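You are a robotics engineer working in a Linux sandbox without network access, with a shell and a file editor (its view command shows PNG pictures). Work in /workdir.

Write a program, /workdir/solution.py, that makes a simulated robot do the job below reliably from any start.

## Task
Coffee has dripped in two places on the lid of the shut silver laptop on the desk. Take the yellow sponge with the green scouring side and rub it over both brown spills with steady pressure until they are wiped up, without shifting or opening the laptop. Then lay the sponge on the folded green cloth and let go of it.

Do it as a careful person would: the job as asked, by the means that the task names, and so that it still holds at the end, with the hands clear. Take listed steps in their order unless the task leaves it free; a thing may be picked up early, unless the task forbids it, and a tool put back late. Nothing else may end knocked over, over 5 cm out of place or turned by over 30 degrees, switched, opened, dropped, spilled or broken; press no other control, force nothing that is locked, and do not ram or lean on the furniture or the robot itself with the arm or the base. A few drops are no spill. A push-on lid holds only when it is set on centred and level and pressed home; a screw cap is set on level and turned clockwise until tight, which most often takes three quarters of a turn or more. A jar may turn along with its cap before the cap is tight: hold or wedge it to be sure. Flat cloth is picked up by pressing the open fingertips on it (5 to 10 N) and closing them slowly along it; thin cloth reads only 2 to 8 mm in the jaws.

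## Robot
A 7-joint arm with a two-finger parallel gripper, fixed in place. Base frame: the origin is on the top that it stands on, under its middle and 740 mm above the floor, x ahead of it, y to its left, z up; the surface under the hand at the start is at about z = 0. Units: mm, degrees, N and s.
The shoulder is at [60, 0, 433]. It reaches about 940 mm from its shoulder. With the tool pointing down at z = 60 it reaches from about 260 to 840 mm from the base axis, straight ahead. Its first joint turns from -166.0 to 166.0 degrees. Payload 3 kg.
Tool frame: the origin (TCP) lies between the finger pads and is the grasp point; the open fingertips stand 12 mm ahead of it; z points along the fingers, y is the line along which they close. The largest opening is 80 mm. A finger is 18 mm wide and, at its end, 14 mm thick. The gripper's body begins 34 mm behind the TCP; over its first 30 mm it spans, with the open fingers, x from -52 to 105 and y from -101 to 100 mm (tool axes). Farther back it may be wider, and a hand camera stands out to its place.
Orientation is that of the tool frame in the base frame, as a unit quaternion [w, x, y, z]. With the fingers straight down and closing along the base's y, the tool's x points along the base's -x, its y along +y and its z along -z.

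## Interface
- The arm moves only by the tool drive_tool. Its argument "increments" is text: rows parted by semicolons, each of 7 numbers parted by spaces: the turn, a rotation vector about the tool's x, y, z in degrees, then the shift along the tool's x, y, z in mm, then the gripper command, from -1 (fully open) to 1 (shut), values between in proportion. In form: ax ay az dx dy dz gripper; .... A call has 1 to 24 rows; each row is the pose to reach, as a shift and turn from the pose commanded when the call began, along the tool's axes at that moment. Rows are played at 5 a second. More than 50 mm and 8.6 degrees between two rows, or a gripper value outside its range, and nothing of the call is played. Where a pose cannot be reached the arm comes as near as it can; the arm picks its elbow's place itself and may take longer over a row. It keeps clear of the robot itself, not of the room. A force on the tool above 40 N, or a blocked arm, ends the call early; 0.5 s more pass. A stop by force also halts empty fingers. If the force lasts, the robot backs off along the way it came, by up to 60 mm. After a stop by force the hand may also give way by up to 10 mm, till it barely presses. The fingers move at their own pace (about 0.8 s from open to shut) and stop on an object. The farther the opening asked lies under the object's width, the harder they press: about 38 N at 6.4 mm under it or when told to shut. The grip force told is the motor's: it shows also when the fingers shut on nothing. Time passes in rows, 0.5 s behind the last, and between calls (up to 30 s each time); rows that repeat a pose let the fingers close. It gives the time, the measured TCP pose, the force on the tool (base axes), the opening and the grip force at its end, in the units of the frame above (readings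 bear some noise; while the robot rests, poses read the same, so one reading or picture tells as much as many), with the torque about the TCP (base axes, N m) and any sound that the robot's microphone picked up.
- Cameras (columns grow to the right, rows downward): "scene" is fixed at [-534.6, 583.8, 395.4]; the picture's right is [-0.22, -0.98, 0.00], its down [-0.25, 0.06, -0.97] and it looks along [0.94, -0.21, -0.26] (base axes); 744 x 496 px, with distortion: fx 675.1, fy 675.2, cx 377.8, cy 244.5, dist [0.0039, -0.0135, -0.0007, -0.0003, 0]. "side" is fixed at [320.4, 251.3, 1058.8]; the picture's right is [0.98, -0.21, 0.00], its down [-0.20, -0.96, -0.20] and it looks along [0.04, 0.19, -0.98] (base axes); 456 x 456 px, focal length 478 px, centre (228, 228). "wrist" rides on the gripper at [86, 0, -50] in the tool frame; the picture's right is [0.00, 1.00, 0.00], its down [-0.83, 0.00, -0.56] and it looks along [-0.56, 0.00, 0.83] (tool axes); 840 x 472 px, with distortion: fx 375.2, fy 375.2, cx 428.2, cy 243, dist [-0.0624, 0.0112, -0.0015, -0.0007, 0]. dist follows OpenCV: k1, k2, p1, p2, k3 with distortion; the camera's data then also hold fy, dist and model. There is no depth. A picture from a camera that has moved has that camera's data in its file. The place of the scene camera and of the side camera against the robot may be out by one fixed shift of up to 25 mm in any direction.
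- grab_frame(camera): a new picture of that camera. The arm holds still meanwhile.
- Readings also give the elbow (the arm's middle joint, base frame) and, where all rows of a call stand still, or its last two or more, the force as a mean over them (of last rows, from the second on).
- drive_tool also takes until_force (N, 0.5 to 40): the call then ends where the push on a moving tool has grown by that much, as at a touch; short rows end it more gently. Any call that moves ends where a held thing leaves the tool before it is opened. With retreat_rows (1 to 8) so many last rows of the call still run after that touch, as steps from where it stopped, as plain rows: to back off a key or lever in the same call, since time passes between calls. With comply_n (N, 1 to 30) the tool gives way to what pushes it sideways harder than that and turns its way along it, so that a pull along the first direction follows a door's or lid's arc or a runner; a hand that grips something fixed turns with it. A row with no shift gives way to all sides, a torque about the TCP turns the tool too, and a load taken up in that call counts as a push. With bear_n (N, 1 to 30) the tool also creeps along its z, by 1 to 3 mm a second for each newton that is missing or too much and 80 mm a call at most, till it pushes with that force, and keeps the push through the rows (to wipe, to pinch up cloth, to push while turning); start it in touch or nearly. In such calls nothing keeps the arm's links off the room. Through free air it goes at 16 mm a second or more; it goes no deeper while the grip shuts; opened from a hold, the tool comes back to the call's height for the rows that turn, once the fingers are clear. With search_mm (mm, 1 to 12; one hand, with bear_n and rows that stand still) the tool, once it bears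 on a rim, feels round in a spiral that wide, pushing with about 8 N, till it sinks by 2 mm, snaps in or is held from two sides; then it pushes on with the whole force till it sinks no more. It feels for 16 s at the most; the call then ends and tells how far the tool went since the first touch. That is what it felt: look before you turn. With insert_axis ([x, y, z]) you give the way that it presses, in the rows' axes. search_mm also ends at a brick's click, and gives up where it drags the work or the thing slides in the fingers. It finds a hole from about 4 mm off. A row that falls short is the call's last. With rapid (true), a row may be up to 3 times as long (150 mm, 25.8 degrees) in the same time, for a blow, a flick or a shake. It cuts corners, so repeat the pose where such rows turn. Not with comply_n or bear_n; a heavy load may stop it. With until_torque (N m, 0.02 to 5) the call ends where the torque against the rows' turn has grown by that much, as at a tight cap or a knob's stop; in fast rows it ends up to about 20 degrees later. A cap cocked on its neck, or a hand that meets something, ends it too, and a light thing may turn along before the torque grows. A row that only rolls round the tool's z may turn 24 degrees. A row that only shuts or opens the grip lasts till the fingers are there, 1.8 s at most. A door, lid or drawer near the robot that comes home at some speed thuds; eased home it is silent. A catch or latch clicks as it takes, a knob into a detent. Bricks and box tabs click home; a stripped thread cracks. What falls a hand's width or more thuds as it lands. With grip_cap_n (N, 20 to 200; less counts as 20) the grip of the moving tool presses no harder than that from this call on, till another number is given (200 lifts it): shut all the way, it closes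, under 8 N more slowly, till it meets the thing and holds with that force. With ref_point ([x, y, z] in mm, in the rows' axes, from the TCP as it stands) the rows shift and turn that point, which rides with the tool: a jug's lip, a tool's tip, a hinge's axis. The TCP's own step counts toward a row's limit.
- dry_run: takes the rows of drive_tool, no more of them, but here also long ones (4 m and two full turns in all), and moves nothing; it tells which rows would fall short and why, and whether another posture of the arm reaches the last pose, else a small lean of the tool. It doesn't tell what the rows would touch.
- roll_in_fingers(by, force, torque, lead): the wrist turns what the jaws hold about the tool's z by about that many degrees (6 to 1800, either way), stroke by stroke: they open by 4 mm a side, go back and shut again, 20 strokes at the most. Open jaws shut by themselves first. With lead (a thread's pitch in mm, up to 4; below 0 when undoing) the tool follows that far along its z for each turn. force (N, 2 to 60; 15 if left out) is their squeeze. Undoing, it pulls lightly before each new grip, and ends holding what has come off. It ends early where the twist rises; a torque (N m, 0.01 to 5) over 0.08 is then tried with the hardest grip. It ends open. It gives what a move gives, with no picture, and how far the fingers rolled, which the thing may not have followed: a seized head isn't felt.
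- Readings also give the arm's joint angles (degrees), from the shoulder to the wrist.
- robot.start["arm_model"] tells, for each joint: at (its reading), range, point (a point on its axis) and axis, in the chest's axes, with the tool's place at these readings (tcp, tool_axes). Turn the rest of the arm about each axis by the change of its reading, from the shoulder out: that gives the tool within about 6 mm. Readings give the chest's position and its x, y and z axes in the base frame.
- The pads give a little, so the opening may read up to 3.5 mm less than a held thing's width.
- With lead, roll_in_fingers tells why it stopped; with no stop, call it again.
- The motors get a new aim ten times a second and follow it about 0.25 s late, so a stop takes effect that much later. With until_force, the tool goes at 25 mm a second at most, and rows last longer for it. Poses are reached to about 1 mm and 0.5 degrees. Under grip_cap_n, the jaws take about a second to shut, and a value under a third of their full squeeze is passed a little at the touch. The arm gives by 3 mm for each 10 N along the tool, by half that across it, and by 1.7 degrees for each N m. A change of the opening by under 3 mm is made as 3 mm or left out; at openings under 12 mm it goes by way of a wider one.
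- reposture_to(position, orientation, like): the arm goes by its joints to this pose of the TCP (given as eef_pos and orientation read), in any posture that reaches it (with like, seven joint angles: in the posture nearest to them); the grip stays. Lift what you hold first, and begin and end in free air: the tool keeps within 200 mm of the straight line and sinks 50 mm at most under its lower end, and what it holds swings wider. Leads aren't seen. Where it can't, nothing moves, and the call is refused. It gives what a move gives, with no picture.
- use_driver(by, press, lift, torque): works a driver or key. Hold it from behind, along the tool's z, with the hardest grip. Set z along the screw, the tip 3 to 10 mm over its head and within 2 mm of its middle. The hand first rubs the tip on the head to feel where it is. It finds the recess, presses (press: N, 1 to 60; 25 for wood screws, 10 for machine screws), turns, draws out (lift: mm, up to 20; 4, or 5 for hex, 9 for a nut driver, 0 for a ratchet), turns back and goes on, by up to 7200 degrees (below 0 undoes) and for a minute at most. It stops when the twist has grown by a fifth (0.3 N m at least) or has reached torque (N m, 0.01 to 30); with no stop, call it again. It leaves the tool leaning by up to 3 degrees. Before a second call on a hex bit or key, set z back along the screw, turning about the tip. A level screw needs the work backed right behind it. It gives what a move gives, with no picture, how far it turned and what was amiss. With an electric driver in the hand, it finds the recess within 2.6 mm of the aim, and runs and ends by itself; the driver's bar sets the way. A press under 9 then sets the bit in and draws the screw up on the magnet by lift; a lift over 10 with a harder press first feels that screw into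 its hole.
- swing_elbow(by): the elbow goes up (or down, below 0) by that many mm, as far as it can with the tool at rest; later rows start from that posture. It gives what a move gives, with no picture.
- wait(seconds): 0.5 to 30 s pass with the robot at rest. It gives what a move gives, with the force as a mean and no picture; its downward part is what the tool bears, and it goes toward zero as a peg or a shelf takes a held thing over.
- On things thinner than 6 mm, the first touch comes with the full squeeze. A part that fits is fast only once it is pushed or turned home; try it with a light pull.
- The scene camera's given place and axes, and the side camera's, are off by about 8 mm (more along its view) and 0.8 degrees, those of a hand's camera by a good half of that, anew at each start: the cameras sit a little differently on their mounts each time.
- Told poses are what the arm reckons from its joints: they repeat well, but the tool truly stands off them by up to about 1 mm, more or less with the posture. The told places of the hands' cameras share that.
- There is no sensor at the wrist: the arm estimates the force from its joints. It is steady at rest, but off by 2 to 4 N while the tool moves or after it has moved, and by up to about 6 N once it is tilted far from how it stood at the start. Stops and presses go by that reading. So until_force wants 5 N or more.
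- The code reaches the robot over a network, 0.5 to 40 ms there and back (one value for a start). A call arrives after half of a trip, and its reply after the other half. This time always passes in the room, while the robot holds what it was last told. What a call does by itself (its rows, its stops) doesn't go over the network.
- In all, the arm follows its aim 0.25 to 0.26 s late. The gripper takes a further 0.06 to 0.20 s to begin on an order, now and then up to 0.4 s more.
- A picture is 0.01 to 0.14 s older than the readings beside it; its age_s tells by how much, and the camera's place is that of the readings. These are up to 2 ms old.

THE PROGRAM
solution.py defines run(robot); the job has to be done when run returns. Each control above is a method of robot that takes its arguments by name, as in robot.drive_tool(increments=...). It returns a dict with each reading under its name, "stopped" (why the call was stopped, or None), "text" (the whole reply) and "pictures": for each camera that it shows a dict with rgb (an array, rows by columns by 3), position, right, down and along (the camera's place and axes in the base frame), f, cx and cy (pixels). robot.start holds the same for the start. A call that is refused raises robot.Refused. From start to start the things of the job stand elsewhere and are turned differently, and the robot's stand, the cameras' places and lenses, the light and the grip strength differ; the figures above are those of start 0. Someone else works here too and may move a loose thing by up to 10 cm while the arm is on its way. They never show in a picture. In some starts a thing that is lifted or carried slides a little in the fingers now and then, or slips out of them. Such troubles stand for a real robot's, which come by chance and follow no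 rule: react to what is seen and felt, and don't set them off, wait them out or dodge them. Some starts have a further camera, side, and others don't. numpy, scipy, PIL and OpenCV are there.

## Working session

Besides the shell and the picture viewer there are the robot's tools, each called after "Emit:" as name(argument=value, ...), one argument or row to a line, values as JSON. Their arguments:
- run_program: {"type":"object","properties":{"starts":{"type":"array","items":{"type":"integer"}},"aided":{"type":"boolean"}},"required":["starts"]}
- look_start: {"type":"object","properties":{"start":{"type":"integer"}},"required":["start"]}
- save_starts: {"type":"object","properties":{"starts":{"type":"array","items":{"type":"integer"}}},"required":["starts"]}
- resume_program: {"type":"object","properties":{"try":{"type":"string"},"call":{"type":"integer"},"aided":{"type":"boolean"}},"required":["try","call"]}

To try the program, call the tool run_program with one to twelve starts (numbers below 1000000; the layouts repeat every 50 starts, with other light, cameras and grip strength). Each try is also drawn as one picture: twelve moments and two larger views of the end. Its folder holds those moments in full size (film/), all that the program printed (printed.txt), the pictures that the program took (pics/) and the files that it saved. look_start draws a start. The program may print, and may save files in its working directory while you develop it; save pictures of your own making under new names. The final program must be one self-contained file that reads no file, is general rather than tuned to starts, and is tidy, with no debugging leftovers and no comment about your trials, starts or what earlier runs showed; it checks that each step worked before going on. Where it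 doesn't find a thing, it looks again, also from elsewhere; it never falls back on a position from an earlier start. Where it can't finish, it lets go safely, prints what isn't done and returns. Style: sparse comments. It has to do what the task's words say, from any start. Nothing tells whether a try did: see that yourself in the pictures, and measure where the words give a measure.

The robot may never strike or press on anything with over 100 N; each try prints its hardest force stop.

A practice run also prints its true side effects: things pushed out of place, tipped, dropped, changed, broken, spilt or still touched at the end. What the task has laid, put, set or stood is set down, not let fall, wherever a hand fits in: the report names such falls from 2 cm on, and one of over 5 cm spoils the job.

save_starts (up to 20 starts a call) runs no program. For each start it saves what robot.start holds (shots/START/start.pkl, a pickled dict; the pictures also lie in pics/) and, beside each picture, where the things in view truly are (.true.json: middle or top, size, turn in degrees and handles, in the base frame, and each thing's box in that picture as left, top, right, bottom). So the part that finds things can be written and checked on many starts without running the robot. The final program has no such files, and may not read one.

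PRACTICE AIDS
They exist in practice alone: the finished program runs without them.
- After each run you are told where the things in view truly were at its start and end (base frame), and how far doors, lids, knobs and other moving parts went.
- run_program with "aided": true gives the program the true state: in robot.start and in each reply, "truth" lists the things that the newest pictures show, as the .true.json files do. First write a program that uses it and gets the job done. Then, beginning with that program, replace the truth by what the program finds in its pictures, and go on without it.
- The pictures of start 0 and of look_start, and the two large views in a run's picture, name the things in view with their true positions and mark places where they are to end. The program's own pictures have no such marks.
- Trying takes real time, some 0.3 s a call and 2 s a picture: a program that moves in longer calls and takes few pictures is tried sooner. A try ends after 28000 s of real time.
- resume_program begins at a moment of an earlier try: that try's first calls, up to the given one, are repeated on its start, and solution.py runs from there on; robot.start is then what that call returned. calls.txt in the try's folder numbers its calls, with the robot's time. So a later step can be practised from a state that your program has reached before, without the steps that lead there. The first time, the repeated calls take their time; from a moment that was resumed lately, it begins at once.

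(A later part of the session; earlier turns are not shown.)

View /workdir/dev/m.png

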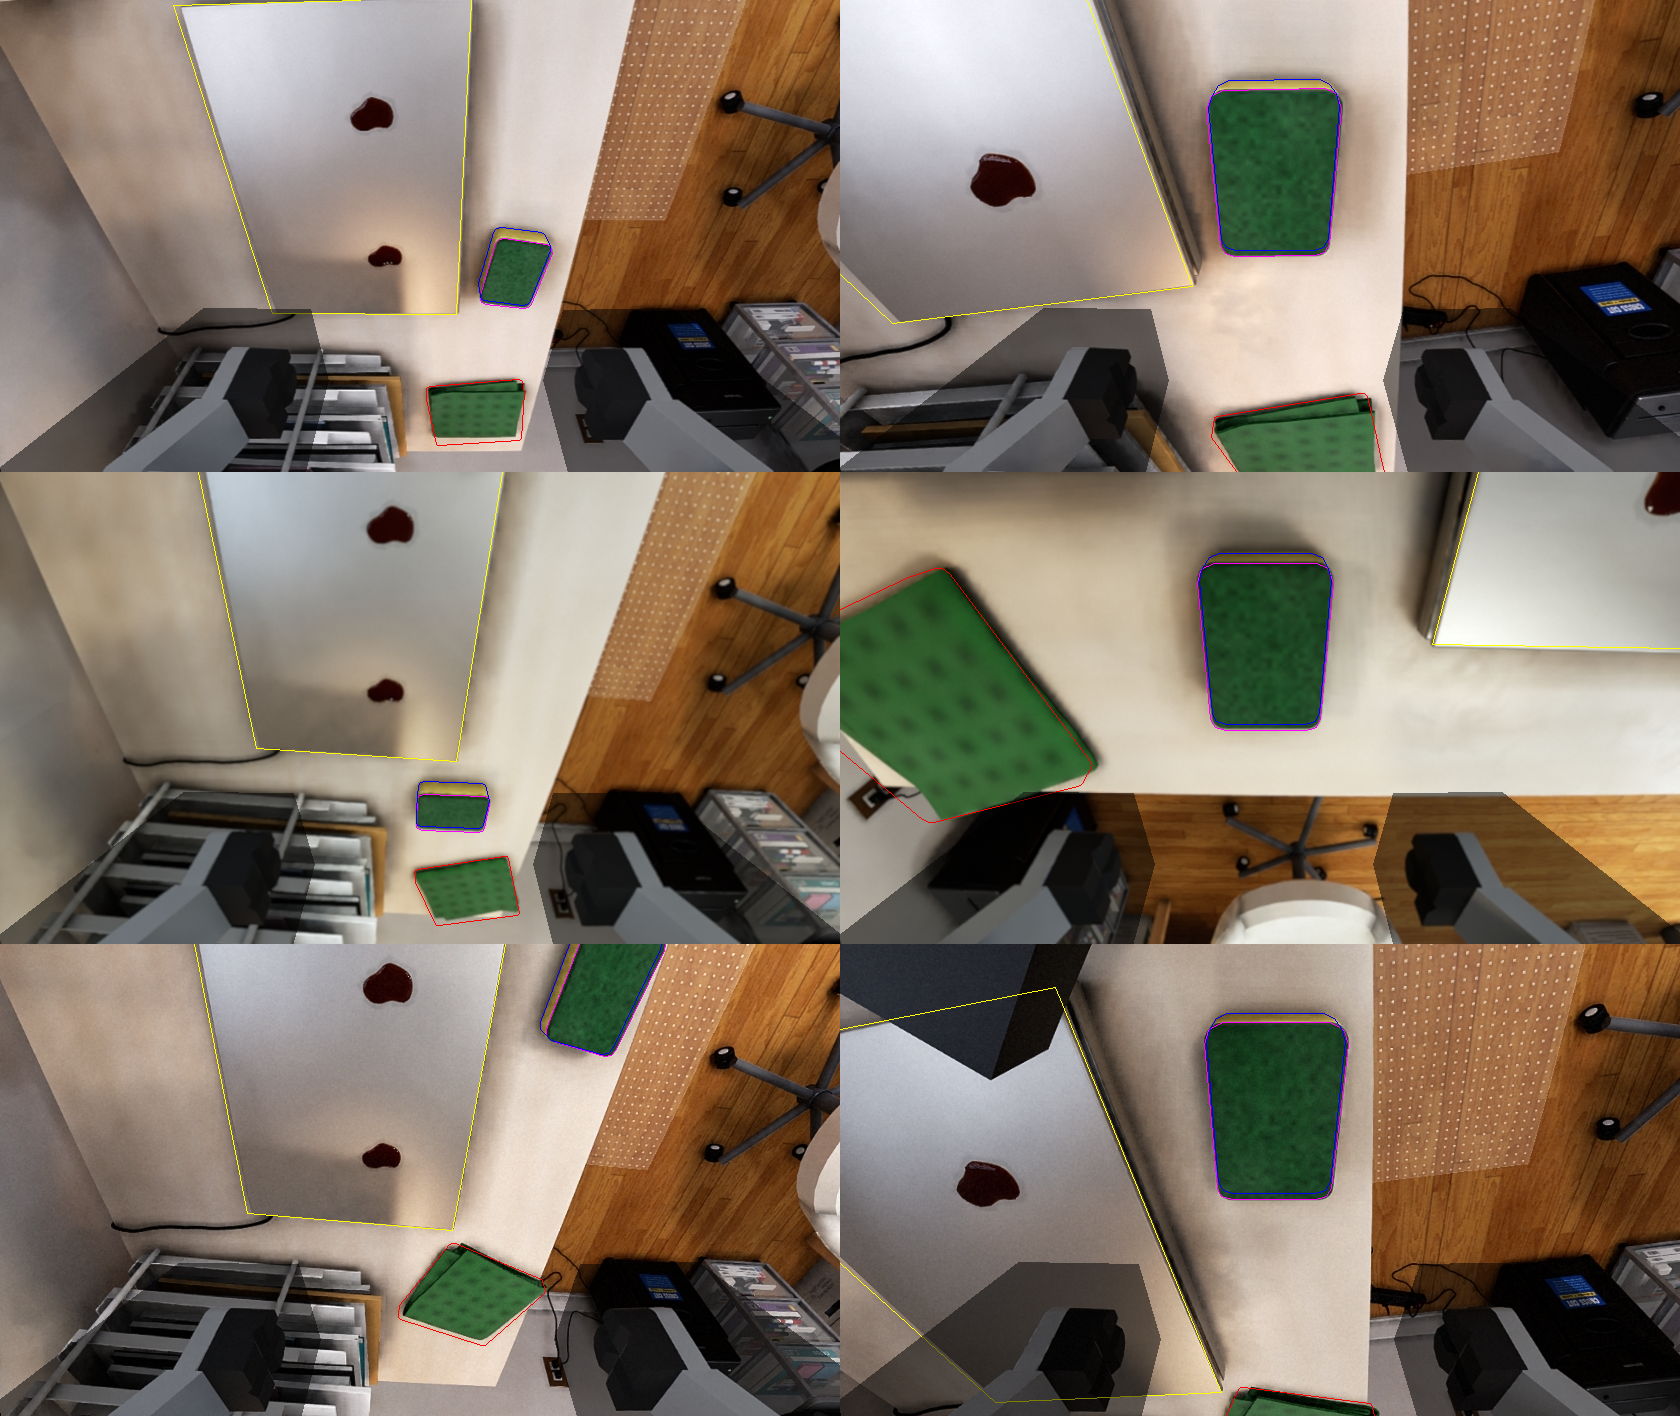

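```bash
cd /workdir; ls; ls dev runs; cat dev/p1.py
```

```text
dev
pics
runs
shots
solution.py
start0
dev:
base.py
cam.py
m.png
m2.png
m_scene.png
m_side.png
m_wrist.png
mont.py
p1.py
t1.py
tile.py

runs:
003_start0
004_start0
005_start0
006_start0
007_start1
007_start11
007_start12
007_start14
007_start16
007_start18
007_start2
007_start22
007_start36
007_start5
007_start6
007_start9
"""Wipe the coffee off the shut laptop with the sponge, then lay the sponge on the cloth.

Lengths are in mm, angles in degrees and forces in N; places are in the base frame.
"""
from dataclasses import dataclass, replace
from functools import cached_property

import cv2
import numpy as np
from scipy import ndimage
from scipy.optimize import least_squares
from scipy.spatial.transform import Rotation

UP = np.array([0.0, 0.0, 1.0])

SPONGE = np.array([96.0, 66.0, 32.0])
SCOURER = 7.0
CLOTH = np.array([158.0, 158.0, 19.0])
LAPTOP = np.array([344.0, 240.0, 28.0])
LID_Z = LAPTOP[2]

SHOULDER = np.array([60.0, 0.0, 433.0])


# ---------------------------------------------------------------- geometry

def heading(angle):
    return np.array([np.cos(np.radians(angle)), np.sin(np.radians(angle)), 0.0])


def angle_of(vector):
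    return float(np.degrees(np.arctan2(vector[1], vector[0])))


def bearing(point):
    return angle_of(point[:2] - SHOULDER[:2])


def radius(point):
    return float(np.linalg.norm(point[:2] - SHOULDER[:2]))


def span(a, b):
    return float(np.linalg.norm(a[:2] - b[:2]))


def at_height(point, z):
    return np.array([point[0], point[1], z], float)


def wrap(angle, period=360.0):
    return (angle + period / 2) % period - period / 2


def turn(axis, angle):
    return Rotation.from_rotvec(np.asarray(axis, float) * angle, degrees=True).as_matrix()


def outline(length, width, rounding=0.0):
    """Points round a rectangle with rounded corners, as (n, 3) at z = 0."""
    return np.array([[sx * (length / 2 - rounding), sy * (width / 2 - rounding), 0]
                     + rounding * heading(90 * k + a)
                     for k, (sx, sy) in enumerate(((1, 1), (-1, 1), (-1, -1), (1, -1)))
                     for a in (0, 45, 90)])


@dataclass
class Box:
    """A thing's middle, its size along its own axes, and those axes as columns."""
    centre: np.ndarray
    size: np.ndarray
    axes: np.ndarray
    score: float = 0.0

    @property
    def yaw(self):
        return angle_of(self.axes[:, 0])

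    def points(self, local):
        return self.centre + local @ self.axes.T

    def gap(self, points):
        """Level distance of each point from the footprint, negative inside."""
        over = np.abs((np.atleast_2d(points) - self.centre) @ self.axes)[:, :2] - self.size[:2] / 2
        return np.linalg.norm(np.maximum(over, 0), axis=1) + np.minimum(over.max(axis=1), 0)


def climb(score, start, steps, halvings):
    """Maximise score by a pattern search; return the best arguments and their score."""
    best, steps = np.array(start, float), np.array(steps, float)
    top = score(best)
    for _ in range(halvings):
        for _ in range(12):
            before = top
            for step in np.concatenate([np.diag(steps), -np.diag(steps)]):
                if step.any() and (value := score(best + step)) > top:
                    best, top = best + step, value
            if top == before:
                break
        steps /= 2
    return best, top


# ---------------------------------------------------------------- pictures

class View:
    """A picture with its camera; mount is a correction (shift, turn) in the camera's axes."""

    def __init__(self, picture, mount=np.zeros(6), hidden=()):
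        self.picture, self.hidden = picture, hidden
        self.rgb = np.ascontiguousarray(picture["rgb"], np.uint8)
        told = np.array([picture[k] for k in ("right", "down", "along")], float)
        self.origin = np.array(picture["position"], float) + mount[:3] @ told
        self.axes = turn(mount[3:], 1.0) @ told
        self.lens = np.array([[picture["f"], 0, picture["cx"]],
                              [0, picture.get("fy", picture["f"]), picture["cy"]], [0, 0, 1]], float)
        self.dist = np.array(picture.get("dist", np.zeros(5)), float)

    def project(self, points):
        local = (points - self.origin) @ self.axes.T
        x, y = np.moveaxis(local[..., :2] / np.maximum(local[..., 2:], 1.0), -1, 0)
        r2 = np.minimum(x * x + y * y, 2.5)
        k1, k2, p1, p2, k3 = self.dist
        gain = 1 + r2 * (k1 + r2 * (k2 + r2 * k3))
        bent = np.stack([x * gain + 2 * p1 * x * y + p2 * (r2 + 2 * x * x),
                         y * gain + 2 * p2 * x * y + p1 * (r2 + 2 * y * y)], axis=-1)
        return np.clip(bent * np.diag(self.lens)[:2] + self.lens[:2, 2], -4000, 4000)

    def locate(self, pixel, z):
        """Where a pixel's ray meets the level z, or None if it runs too flat."""
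        flat = cv2.undistortPoints(np.array(pixel, float).reshape(1, 1, 2), self.lens, self.dist)
        ray = np.append(flat.ravel(), 1.0) @ self.axes
        return self.origin + ray * (z - self.origin[2]) / ray[2] if ray[2] < -0.1 else None

    def plan(self, centre, half, pitch=1.0):
        """The level through centre seen from above: colours, validity and each cell's place."""
        ticks = np.arange(-half, half + pitch / 2, pitch)
        places = centre + np.stack([*np.meshgrid(ticks, ticks), np.zeros((len(ticks),) * 2)], axis=-1)
        pixels = self.project(places).astype(np.float32)
        colours = cv2.remap(self.rgb, pixels, None, cv2.INTER_LINEAR, borderMode=cv2.BORDER_REPLICATE)
        return colours, cv2.remap(self.clear, pixels, None, cv2.INTER_NEAREST) > 0, places

    @cached_property
    def clear(self):
        """1 where neither the fingers nor a held thing can be in the way."""
        mask = np.ones(self.rgb.shape[:2], np.uint8)
        for points in self.hidden:
            cv2.fillConvexPoly(mask, cv2.convexHull(self.project(points).astype(np.int32)), 0)
        return mask

    @cached_property
    def classes(self):
        """Maps from -1 to 1 of how green and how yellow each pixel is, the colour cast removed."""
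        logs = np.log(cv2.GaussianBlur(self.rgb.astype(np.float32), (0, 0), 0.8) + 8)
        over_red, over_blue = logs[..., 1] - logs[..., 0], logs[..., 1] - logs[..., 2]
        grey = (np.abs(over_red) < 0.22) & (np.abs(over_blue) < 0.3) & (logs[..., 1] > 4.3)
        if grey.sum() > 1000:
            over_red = over_red - np.median(over_red[grey])
            over_blue = over_blue - np.median(over_blue[grey])
        green = np.minimum(over_red - 0.14, over_blue - 0.04) / 0.08
        yellow = np.minimum.reduce([over_blue - 0.3, over_red + 0.33 * over_blue, 0.17 - over_red]) / 0.06
        return {name: np.clip(value, -1, 1).astype(np.float32) * self.clear
                for name, value in (("green", green), ("yellow", yellow))}

    def blobs(self, mask, z, least, most):
        """Middles of the mask's patches that lie in reach and cover least to most mm2."""
        mask = cv2.morphologyEx(mask.astype(np.uint8), cv2.MORPH_OPEN, np.ones((2, 2), np.uint8))
        _, _, stats, middles = cv2.connectedComponentsWithStats(mask)
        found = []
        for pixels, middle in zip(stats[1:, cv2.CC_STAT_AREA], middles[1:]):
            place = self.locate(middle, z) if pixels >= 20 else None
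            if place is not None and 150 < radius(place) < 1100:
                area = pixels * (np.linalg.norm(place - self.origin) / self.lens[0, 0]) ** 2
                if least < area < most:
                    found.append((area, place))
        return [place for _, place in sorted(found, key=lambda item: -item[0])[:5]]


# ---------------------------------------------------------------- sponge and cloth

def slab(size, rounding, low, high):
    rim = outline(size[0], size[1], rounding)
    return np.concatenate([rim + low * UP, rim + high * UP])


SPLIT = SPONGE[2] / 2 - SCOURER
SPONGE_FOAM = slab(SPONGE - 1, 8, -SPONGE[2] / 2 + 1, SPLIT)
SPONGE_PAD = slab(SPONGE - 1, 8, SPLIT, SPONGE[2] / 2 - 1)
CLOTH_BODY = slab(CLOTH, 6, -CLOTH[2] / 2, CLOTH[2] / 2)
RESTS = ((np.eye(3), SPONGE[2]), (turn([1, 0, 0], 180), SPONGE[2]), (turn([1, 0, 0], 90), SPONGE[1]))


def paint(view, layers):
    """For (points, map) layers from back to front: the sum of each map over what shows of it,
    and the number of those pixels."""
    hulls = [cv2.convexHull((view.project(points) * 8).astype(np.int32)) for points, _ in layers]
    corners = np.concatenate(hulls).reshape(-1, 2) // 8
    limit = view.rgb.shape[1::-1]
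    (left, top), (right, bottom) = np.clip([corners.min(axis=0), corners.max(axis=0) + 2], 0, limit)
    if right <= left or bottom <= top:
        return np.zeros(len(layers)), np.zeros(len(layers))
    labels = np.zeros((bottom - top, right - left), np.uint8)
    for k, hull in enumerate(hulls):
        cv2.fillConvexPoly(labels, hull - np.int32([8 * left, 8 * top]), k + 1, shift=3)
    masks = [cv2.compare(labels, k + 1, cv2.CMP_EQ) & view.clear[top:bottom, left:right]
             for k in range(len(layers))]
    counts = np.array([cv2.countNonZero(mask) for mask in masks], float)
    means = [cv2.mean(values[top:bottom, left:right], mask)[0] for (_, values), mask in zip(layers, masks)]
    return counts * means, counts


def sponge_match(view, box):
    """Sums and pixel counts for the yellow and the green part of a sponge at this pose."""
    layers = [(box.points(SPONGE_FOAM), view.classes["yellow"]), (box.points(SPONGE_PAD), view.classes["green"])]
    order = 1 if (view.origin - box.centre) @ box.axes[:, 2] > SPLIT else -1
    sums, counts = paint(view, layers[::order])
    return sums[::order], counts[::order]


def fit_sponge(view, box, steps, halvings):
    """Refine a sponge's pose: shifts along and turns about the base axes."""
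    def moved(change):
        return replace(box, centre=box.centre + change[:3], axes=turn(change[3:], 1.0) @ box.axes)

    change, score = climb(lambda c: sponge_match(view, moved(c))[0] @ [2.0, 1.0], np.zeros(6), steps, halvings)
    return replace(moved(change), score=score)


def is_sponge(view, box):
    sums, counts = sponge_match(view, box)
    return counts.min() > 0.015 * counts.sum() > 2 and (sums > 0.25 * counts).all() and sums.sum() > 0.6 * counts.sum()


def find_sponge(view, levels=(0.0, LID_Z), rests=RESTS):
    green, yellow = (view.classes[name] > 0 for name in ("green", "yellow"))
    labels, _ = ndimage.label(yellow)
    touching = np.unique(labels[yellow & ndimage.binary_dilation(green, iterations=4)])
    seeds = view.blobs(np.isin(labels, touching), 25, 60, 11000) + view.blobs(green, 35, 600, 11000)
    seeds = [s for k, s in enumerate(seeds) if all(span(s, other) > 25 for other in seeds[:k])]
    rough = []
    for seed in seeds:
        for rest, height in rests:
            yaws = range(0, 180 if height == SPONGE[2] else 360, 60)
            for level in levels:
                middle = view.locate(view.project(seed), level + height / 2)
                rough += [fit_sponge(view, Box(middle, SPONGE, turn(UP, yaw) @ rest), [20, 20, 0, 0, 0, 20], 2)
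                          for yaw in yaws]
    rough.sort(key=lambda box: -box.score)
    fine = [fit_sponge(view, box, [4, 4, 0, 0, 0, 4], 4) for box in rough[:8]]
    return max((box for box in fine if is_sponge(view, box)), key=lambda box: box.score, default=None)


def find_cloth(view, sponge=None, near=None):
    green = view.classes["green"].copy()
    if sponge is not None:
        hull = cv2.convexHull(view.project(sponge.points(slab(SPONGE + 6, 0, -18, 18))).astype(np.int32))
        cv2.fillConvexPoly(green, hull, 0.0)

    def posed(pose):
        return Box(at_height(pose, CLOTH[2] / 2), CLOTH, turn(UP, pose[2]))

    def match(pose):
        return paint(view, [(posed(pose).points(CLOTH_BODY), green)])

    def score(pose):
        return match(pose)[0][0]

    starts = [(*seed[:2], yaw) for seed in view.blobs(green > 0, CLOTH[2], 2000, 40000) for yaw in (0, 30, 60)]
    if near is not None:
        starts.append((*near.centre[:2], near.yaw))
    fits = [climb(score, start, [16, 16, 10], 5) for start in starts]
    if not fits:
        return None
    pose, total = max(fits, key=lambda fit: fit[1])
    return replace(posed(pose), score=total) if total > 0.6 * match(pose)[1][0] > 100 else None


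# ---------------------------------------------------------------- laptop and spills

def redness(colours):
    logs = np.log(colours.astype(np.float32) + 8)
    return logs[..., 0] - logs[..., 1]


def find_spills(view, centre, half):
    """Middles of the dark brown puddles that lie on a plain, pale ground, the likeliest first."""
    colours, valid, places = view.plan(at_height(centre, LID_Z + 1), half)
    colours = cv2.GaussianBlur(colours, (0, 0), 0.8)
    ground = cv2.medianBlur(colours, 91)
    red = redness(colours) - redness(ground)
    light = np.log(colours[..., 1] + 8.0) - np.log(ground[..., 1] + 8.0)
    mask = ndimage.binary_fill_holes(ndimage.binary_closing((light < -0.5) & (red > 0.08), iterations=2))
    labels, _ = ndimage.label(mask)
    found = []
    for k, cut in enumerate(ndimage.find_objects(labels), 1):
        cut = tuple(slice(max(part.start - 16, 0), part.stop + 16) for part in cut)
        blob = labels[cut] == k
        if not 150 < blob.sum() < 4000:
            continue
        away = ndimage.distance_transform_edt(~blob)
        ring = (away > 5) & (away < 14)
        strength = np.percentile(red[cut][blob], 80)
        plain = np.abs(light[cut][ring]) < 0.3
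        if (valid[cut][away < 4].all() and strength > 0.25 and plain.mean() > 0.9
                and np.median(redness(colours[cut])[ring]) < 0.3):
            found.append((strength * blob.sum(), places[cut][blob].mean(axis=0)))
    return [place for _, place in sorted(found, key=lambda item: -item[0])]


def calibrate(sightings, spills):
    """The wrist camera's mount and the spills' places from (picture, spill index, pixel) sightings."""
    def places(values):
        return [at_height(xy, LID_Z + 1) for xy in values[6:].reshape(-1, 2)]

    def misfit(values):
        points = places(values)
        seen = [View(picture, values[:6]).project(points[k]) - pixel for picture, k, pixel in sightings]
        return np.concatenate([*seen, values[:6] / [5, 5, 8, 0.5, 0.5, 0.5]])

    start = np.concatenate([np.zeros(6), *[spill[:2] for spill in spills]])
    result = least_squares(misfit, start, loss="soft_l1", f_scale=2.0)
    return result.x[:6], places(result.x), float(np.abs(result.fun[:-6]).max())


def find_lid(views, spills, pitch=2.0):
    """The laptop as the rectangle round the spills whose sides run along the most edges."""
    middle = at_height(np.mean(spills, axis=0), LID_Z)
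    half, angles = 400, np.radians(np.arange(0, 180, 5))
    edges = np.zeros((len(angles), int(2 * half / pitch) + 1, int(2 * half / pitch) + 1), np.float32)
    seen = np.zeros(edges.shape[1:], np.float32)
    for view in views:
        colours, valid, _ = view.plan(middle, half, pitch)
        logs = cv2.GaussianBlur(np.log(colours.astype(np.float32) + 8), (0, 0), 0.7)
        dx, dy = (cv2.Sobel(logs, cv2.CV_32F, *order) / 8 for order in ((1, 0), (0, 1)))
        valid = ndimage.binary_erosion(valid, iterations=2)
        seen += valid
        for k, a in enumerate(angles):
            across = np.abs(dx * np.cos(a) + dy * np.sin(a)).max(axis=2)
            along = np.abs(dy * np.cos(a) - dx * np.sin(a)).max(axis=2)
            edges[k] += valid * np.sqrt(np.clip(across - 2 * along, 0, 0.08))
    edges /= seen + 0.5
    ticks = np.linspace(-0.48, 0.48, 40)[:, None]

    def scores(centres, yaw):
        axes = turn(UP, yaw)[:2, :2].T
        total = 0.0
        for k in (0, 1):
            side = ticks * LAPTOP[1 - k] * axes[1 - k]
            offsets = np.concatenate([side + sign * LAPTOP[k] / 2 * axes[k] for sign in (-1, 1)])
            cells = ((centres[:, None] + offsets - middle[:2] + half) / pitch).astype(np.float32)
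            layer = edges[round((yaw + 90 * k) / 5) % len(angles)]
            total = total + cv2.remap(layer, cells, None, cv2.INTER_LINEAR).mean(axis=1)
        return total

    candidates = []
    for yaw in np.arange(0, 180, 1.5):
        axes = turn(UP, yaw)[:2, :2].T
        local = np.array(spills)[:, :2] @ axes.T
        low, high = local.max(axis=0) - LAPTOP[:2] / 2 + 10, local.min(axis=0) + LAPTOP[:2] / 2 - 10
        if (high > low).all():
            centres = np.mgrid[low[0]:high[0]:3, low[1]:high[1]:3].reshape(2, -1).T @ axes
            values = scores(centres, yaw)
            candidates.append((values.max(), (*centres[values.argmax()], yaw)))
    fits = [climb(lambda p: scores(p[None, :2], p[2])[0], start, [2, 2, 0.6], 3)
            for _, start in sorted(candidates, reverse=True)[:5]]
    if not fits:
        return None
    pose, score = max(fits, key=lambda fit: fit[1])
    return Box(at_height(pose, LID_Z / 2), LAPTOP, turn(UP, pose[2]), score)
```

```bash
cd /workdir; cat dev/base.py; echo ------; cat dev/t1.py; echo ------; cat dev/cam.py; echo -----; cat dev/tile.py; echo ----; cat solution.py | tail -80
```

```text
import numpy as np, cv2, pickle
from scipy.spatial.transform import Rotation as Rot

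def yawR(deg):
    a=np.radians(deg); x=np.array([np.cos(a),np.sin(a),0]); z=np.array([0,0,-1.])
    return np.column_stack([x,np.cross(z,x),z])

class Arm:
    def __init__(s,robot):
        s.r=robot; s.last=robot.start; s.grip=-1.; s.n=0
    @property
    def p(s): return np.array(s.last['eef_pos'],float)
    @property
    def R(s):
        w,x,y,z=s.last['orientation']; return Rot.from_quat([x,y,z,w]).as_matrix()
    def rows(s,poses,**kw):
        p0,R0=s.p,s.R
        txt=';'.join(' '.join('%.2f'%v for v in [*Rot.from_matrix(R0.T@R).as_rotvec(degrees=True),*(R0.T@(p-p0)),s.grip]) for p,R in poses)
        s.last=s.r.drive_tool(increments=txt,**kw)
        l=s.last
        print('  t=%.1f'%l['clock'],l['eef_pos'],'F',l['ft_force'],'M',l['moment'],'w',l['width'],l['grasp_force'],'q',l['joint angles'],l['stopped'])
        return l
    def move(s,p,R=None,step=35,turn=7,**kw):
        R=s.R if R is None else R; p=np.array(p,float)
        p0,R0=s.p,s.R
        rv=Rot.from_matrix(R0.T@R).as_rotvec()
        n=int(max(1,np.ceil(np.linalg.norm(p-p0)/step),np.ceil(np.degrees(np.linalg.norm(rv))/turn)))
        P=[(p0+(p-p0)*k/n,R0@Rot.from_rotvec(rv*k/n).as_matrix()) for k in range(1,n+1)]+[(p,R)]
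        for i in range(0,len(P),24):
            l=s.rows(P[i:i+24],**kw)
            if l['stopped']: break
        return l
    def setgrip(s,w,**kw):
        s.grip=1-w/40
        return s.rows([(s.p,s.R)]*3,**kw)
    def pic(s,cam='wrist'):
        r=s.r.grab_frame(camera=cam); s.n+=1
        pickle.dump(dict(r,pose=(s.p,s.R)),open('f%02d_%s.pkl'%(s.n,cam),'wb'))
        return r
def canon(p,R):
    az=np.arctan2(p[1],p[0]-60); er=np.array([np.cos(az),np.sin(az),0]); et=np.array([-er[1],er[0],0])
    z=R[:,2]; th=np.arctan2(z@er,-z[2]); out=np.cos(th)*er+np.sin(th)*np.array([0,0,1.])
    w=p-207*z-88*out-[60,0,433]; rw=w@er; d=min(np.hypot(rw,w[2]),719)
    bend=np.arccos((d*d-326.6**2-392.8**2)/(2*326.6*392.8))
    up=np.arctan2(rw,w[2])-np.arctan2(392.8*np.sin(bend),326.6+392.8*np.cos(bend))
    q2=np.degrees(up)-14.63; q4=np.degrees(bend)+26.76
    phi=np.degrees(np.arctan2(-R[:,0]@et,-R[:,0]@out)); phi=(phi+135)%360-135
    return [float(v) for v in (np.degrees(az),q2,0,q4,0,180-q2-q4-np.degrees(th),-phi)]
def repost(A,p,R):
    p=np.array(p,float); x,y,z,w=Rot.from_matrix(R).as_quat(); like=canon(p,R)
    A.last=l=A.r.reposture_to(position=[float(v) for v in p],orientation=[float(w),float(x),float(y),float(z)],like=like)
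    print('  REP t=%.1f'%l['clock'],l['eef_pos'],'w',l['width'],l['grasp_force'],'q',l['joint angles'],'like',np.round(like),l['stopped'])
def dry(A,p,R):
    p0,R0=A.p,A.R
    r=A.r.dry_run(increments=' '.join('%.2f'%v for v in [*Rot.from_matrix(R0.T@R).as_rotvec(degrees=True),*(R0.T@(p-p0)),A.grip]))
    print('  DRY',np.round(p),r)
def sp(r):
    for t in r['truth']:
        if t['name']=='sponge': print('   sponge',t['centre'],t['corners'],t['top_z'])
------
import sys,time,json,glob,re
from p1 import *
import cam
np.set_printoptions(precision=1,suppress=True,linewidth=200)
def pic(f):
    p=json.load(open(f[:-4]+'.json')); p['rgb']=cv2.imread(f)[:,:,::-1].copy(); return p
def tool(p):
    y=np.array(p['right']); al=np.array(p['along']); dn=np.array(p['down'])
    x=-0.83*dn-0.56*al; z=-0.56*dn+0.83*al
    R=np.column_stack([x/np.linalg.norm(x),y,z/np.linalg.norm(z)]); return np.array(p['position'])-R@[86,0,-51],R
def hid(p,w=80,held=False):
    t,R=tool(p)
    H=[t+np.array([[x,s*y,z] for x in(-14,16) for y,z in ((w/2-7,16),(w/2+22,16),(w/2-7,-40),(w/2+45,-40))])@R.T for s in(-1,1)]
    if held: H.append(t+slab([112,78],0,-10,34)@R.T)
    return H
def draw(v,im,pts,col):
    cv2.polylines(im,[cv2.convexHull(v.project(pts).astype(np.int32))],True,col,1)
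def spyaw(t):
    K=np.array(t['corners'])[:,:2]; return angle_of(max([K[1]-K[0]+K[2]-K[3],K[2]-K[1]+K[3]-K[0]],key=np.linalg.norm))
if __name__=='__main__':
  ims=[]
  for d in sorted(glob.glob('../runs/007_*')):
    i=int(d.split('start')[1]); T=cam.truth(i)
    P=[pic(f) for f in sorted(glob.glob(d+'/pics/*wrist.png'))][1:7]
    t0=time.time()
    v=View(P[0],hidden=hid(P[0])); sp=find_spills(v,v.locate([420,200],28),380)
    S=[]; n=[]
    for p in P[:4]:
        v=View(p,hidden=hid(p)); f=find_spills(v,np.mean(sp[:2],0),200); n.append(len(f))
        for k,s in enumerate(sp[:2]):
            for g in f:
                if span(g,s)<30: S.append((p,k,v.project(g)))
    m,sp2,res=calibrate(S,sp[:2]); t1=time.time()
    V=[View(p,m,hid(p)) for p in P]
    L=find_lid(V[:4],sp2); t2=time.time()
    print(i,len(sp),n,'mount',m,'res %.1f'%res,'lid',L.centre[:2],'%.1f %.2f'%(L.yaw,L.score),'spills',[(s-L.centre)@L.axes[:,:2] for s in sp2],'t %.1f %.1f'%(t1-t0,t2-t1))
    o=[]
    for k in (0,4,5):
        t0=time.time(); s=find_sponge(V[k]); 
        o.append('None' if s is None else '%s %.1f (%.1fs)'%(s.centre-T['sponge']['centre'],wrap(s.yaw-spyaw(T['sponge']),180),time.time()-t0))
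        if k==0:
            c=find_cloth(V[0],s); tc=T['folded cleaning cloth']; o.append('cloth %s %.0f'%(c.centre-tc['centre'],wrap(c.yaw-tc['yaw'],90)) if c else 'nocloth')
        if k<5:
            im=V[k].rgb[:,:,::-1].copy()
            if s: draw(V[k],im,s.points(SPONGE_PAD),(255,0,255)); draw(V[k],im,s.points(SPONGE_FOAM),(255,0,0))
            if c: draw(V[k],im,c.points(CLOTH_BODY),(0,0,255))
            draw(V[k],im,L.points(outline(*LAPTOP[:2])+14*UP),(0,255,255)); im[V[k].clear==0]//=2
            ims.append(im)
    print('     ',*o)
  cv2.imwrite('m.png',np.vstack([np.hstack(ims[k:k+2]) for k in (0,2,4)]))
------
import numpy as np, cv2, json, pickle, glob
class Cam:
    def __init__(s,p):
        s.rgb=p.get('rgb'); s.o=np.array(p['position'],float)
        s.R=np.array([p['right'],p['down'],p['along']],float)
        s.K=np.array([[p['f'],0,p['cx']],[0,p.get('fy',p['f']),p['cy']],[0,0,1.]])
        s.d=np.array(p.get('dist',np.zeros(5)),float)
    def rays(s,px):
        n=cv2.undistortPoints(np.array(px,float).reshape(-1,1,2),s.K,s.d).reshape(-1,2)
        return np.c_[n,np.ones(len(n))]@s.R
    def hit(s,px,z):
        r=s.rays(px); return s.o+r*((z-s.o[2])/r[:,2])[:,None]
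    def proj(s,P):
        c=(np.array(P,float).reshape(-1,3)-s.o)@s.R.T
        return cv2.projectPoints(c,np.zeros(3),np.zeros(3),s.K,s.d)[0].reshape(-1,2)
    def ortho(s,z,o,ex,ey,w,h,res=1.):
        X,Y=np.meshgrid(np.arange(w)*res,np.arange(h)*res)
        P=np.array([o[0],o[1],z])+X[...,None]*np.r_[ex,0]+Y[...,None]*np.r_[ey,0]
        c=(P-s.o)@s.R.T; zc=np.maximum(c[...,2],1e-3); x=c[...,0]/zc;y=c[...,1]/zc;r2=x*x+y*y
        k1,k2,p1,p2,k3=s.d; g=1+k1*r2+k2*r2*r2
        u=s.K[0,0]*(x*g+2*p1*x*y+p2*(r2+2*x*x))+s.K[0,2]; v=s.K[1,1]*(y*g+p1*(r2+2*y*y)+2*p2*x*y)+s.K[1,2]
        u[(r2>2.5)|(c[...,2]<1)]=-10
        return cv2.remap(s.rgb,u.astype('f4'),v.astype('f4'),cv2.INTER_LINEAR)
def load(f):
    p=json.load(open(f[:-4]+'.json')); p['rgb']=cv2.imread(f)[:,:,::-1].copy(); return Cam(p)
def start(i): return pickle.load(open(f'/workdir/shots/{i}/start.pkl','rb'))
def truth(i):
    T={}
    for f in glob.glob(f'/workdir/shots/{i}/pics/*.true.json'):
        for t in json.load(open(f))['things']: T[t['name']]=t
    return T
-----
import sys,cv2,numpy as np,os
cols=int(sys.argv[1]); sc=float(sys.argv[2]); ims=[]
for f in sys.argv[3:]:
    im=cv2.imread(f); im=cv2.resize(im,None,fx=sc,fy=sc,interpolation=cv2.INTER_AREA if sc<1 else cv2.INTER_CUBIC)
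    cv2.putText(im,'/'.join([f.split('/')[-3] if f.count('/')>1 else '',os.path.basename(f)[:-4]]),(5,16),0,0.5,(0,0,255),1); ims.append(im)
h=max(i.shape[0] for i in ims);w=max(i.shape[1] for i in ims)
M=np.zeros(((len(ims)+cols-1)//cols*h,cols*w,3),np.uint8)
for k,im in enumerate(ims): M[k//cols*h:k//cols*h+im.shape[0],k%cols*w:k%cols*w+im.shape[1]]=im
cv2.imwrite('/workdir/dev/m.png',M)
----
    a=np.radians(deg); x=np.array([np.cos(a),np.sin(a),0]); z=np.array([0,0,-1.])
    return np.column_stack([x,np.cross(z,x),z])

class Arm:
    def __init__(s,robot):
        s.r=robot; s.last=robot.start; s.grip=-1.; s.n=0
    @property
    def p(s): return np.array(s.last['eef_pos'],float)
    @property
    def R(s):
        w,x,y,z=s.last['orientation']; return Rot.from_quat([x,y,z,w]).as_matrix()
    def rows(s,poses,**kw):
        p0,R0=s.p,s.R
        txt=';'.join(' '.join('%.2f'%v for v in [*Rot.from_matrix(R0.T@R).as_rotvec(degrees=True),*(R0.T@(p-p0)),s.grip]) for p,R in poses)
        s.last=s.r.drive_tool(increments=txt,**kw)
        l=s.last
        print('  t=%.1f'%l['clock'],l['eef_pos'],'F',l['ft_force'],'M',l['moment'],'w',l['width'],l['grasp_force'],'q',l['joint angles'],l['stopped'])
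        return l
    def move(s,p,R=None,step=35,turn=7,**kw):
        R=s.R if R is None else R; p=np.array(p,float)
        p0,R0=s.p,s.R
        rv=Rot.from_matrix(R0.T@R).as_rotvec()
        n=int(max(1,np.ceil(np.linalg.norm(p-p0)/step),np.ceil(np.degrees(np.linalg.norm(rv))/turn)))
        P=[(p0+(p-p0)*k/n,R0@Rot.from_rotvec(rv*k/n).as_matrix()) for k in range(1,n+1)]+[(p,R)]
        for i in range(0,len(P),24):
            l=s.rows(P[i:i+24],**kw)
            if l['stopped']: break
        return l
    def setgrip(s,w,**kw):
        s.grip=1-w/40
        return s.rows([(s.p,s.R)]*3,**kw)
    def pic(s,cam='wrist'):
        r=s.r.grab_frame(camera=cam); s.n+=1
        pickle.dump(dict(r,pose=(s.p,s.R)),open('f%02d_%s.pkl'%(s.n,cam),'wb'))
        return r
def canon(p,R):
    az=np.arctan2(p[1],p[0]-60); er=np.array([np.cos(az),np.sin(az),0]); et=np.array([-er[1],er[0],0])
    z=R[:,2]; th=np.arctan2(z@er,-z[2]); out=np.cos(th)*er+np.sin(th)*np.array([0,0,1.])
    w=p-207*z-88*out-[60,0,433]; rw=w@er; d=min(np.hypot(rw,w[2]),719)
    bend=np.arccos((d*d-326.6**2-392.8**2)/(2*326.6*392.8))
    up=np.arctan2(rw,w[2])-np.arctan2(392.8*np.sin(bend),326.6+392.8*np.cos(bend))
    q2=np.degrees(up)-14.63; q4=np.degrees(bend)+26.76
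    phi=np.degrees(np.arctan2(-R[:,0]@et,-R[:,0]@out)); phi=(phi+135)%360-135
    return [float(v) for v in (np.degrees(az),q2,0,q4,0,180-q2-q4-np.degrees(th),-phi)]
def repost(A,p,R):
    p=np.array(p,float); x,y,z,w=Rot.from_matrix(R).as_quat(); like=canon(p,R)
    A.last=l=A.r.reposture_to(position=[float(v) for v in p],orientation=[float(w),float(x),float(y),float(z)],like=like)
    print('  REP t=%.1f'%l['clock'],l['eef_pos'],'w',l['width'],l['grasp_force'],'q',l['joint angles'],'like',np.round(like),l['stopped'])
def dry(A,p,R):
    p0,R0=A.p,A.R
    r=A.r.dry_run(increments=' '.join('%.2f'%v for v in [*Rot.from_matrix(R0.T@R).as_rotvec(degrees=True),*(R0.T@(p-p0)),A.grip]))
    print('  DRY',np.round(p),r)
def sp(r):
    for t in r['truth']:
        if t['name']=='sponge': print('   sponge',t['centre'],t['corners'],t['top_z'])
def run(robot):
    A=Arm(robot); B=np.array([60,0,0.])
    T={t['name']:t for t in robot.start['truth']}
    def azim(p): return np.degrees(np.arctan2(p[1],p[0]-60))
    def er(a): return np.array([np.cos(np.radians(a)),np.sin(np.radians(a)),0])
    def look():
        r=A.r.grab_frame(camera='wrist'); T.update({t['name']:t for t in r['truth']}); sp(r); return r
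    az=azim(T['folded cleaning cloth']['centre'])-5
    A.move(B+er(az)*330+[0,0,320],yawR(az+180)); look()
    L=T['laptop']; u=er(L['yaw']+180); v=np.array([-u[1],u[0],0]); m=np.array([*L['centre'][:2],0])+30*v
    for phi,z in ((-25,170),(40,240),(95,170)):
        R=yawR(azim(m)+180+phi)
        A.move(m+R[:,0]*(20 if z<200 else 50)+[0,0,z],R); look()
    for z in (160,75):
        s=T['sponge']; c=np.array(s['centre']); K=np.array(s['corners'])[:,:2]
        e=max([K[1]-K[0],K[2]-K[1]],key=np.linalg.norm); yaw=np.degrees(np.arctan2(e[1],e[0]))
        a=azim(c)+225; R=yawR(a+(yaw-a+90)%180-90)
        A.move([c[0],c[1],z],R); look()
    if (c-m)@v+30<182 and abs(R[:,0]@u)>0.8:
        A.setgrip(16)
        for z in (46,42,39,37):
            A.move([c[0],c[1],z],R)
        look()
        A.move(np.array([c[0],c[1],37])+25*v,R,step=8); look()
        A.move(A.p+[0,0,60],R); A.setgrip(80); look()
```

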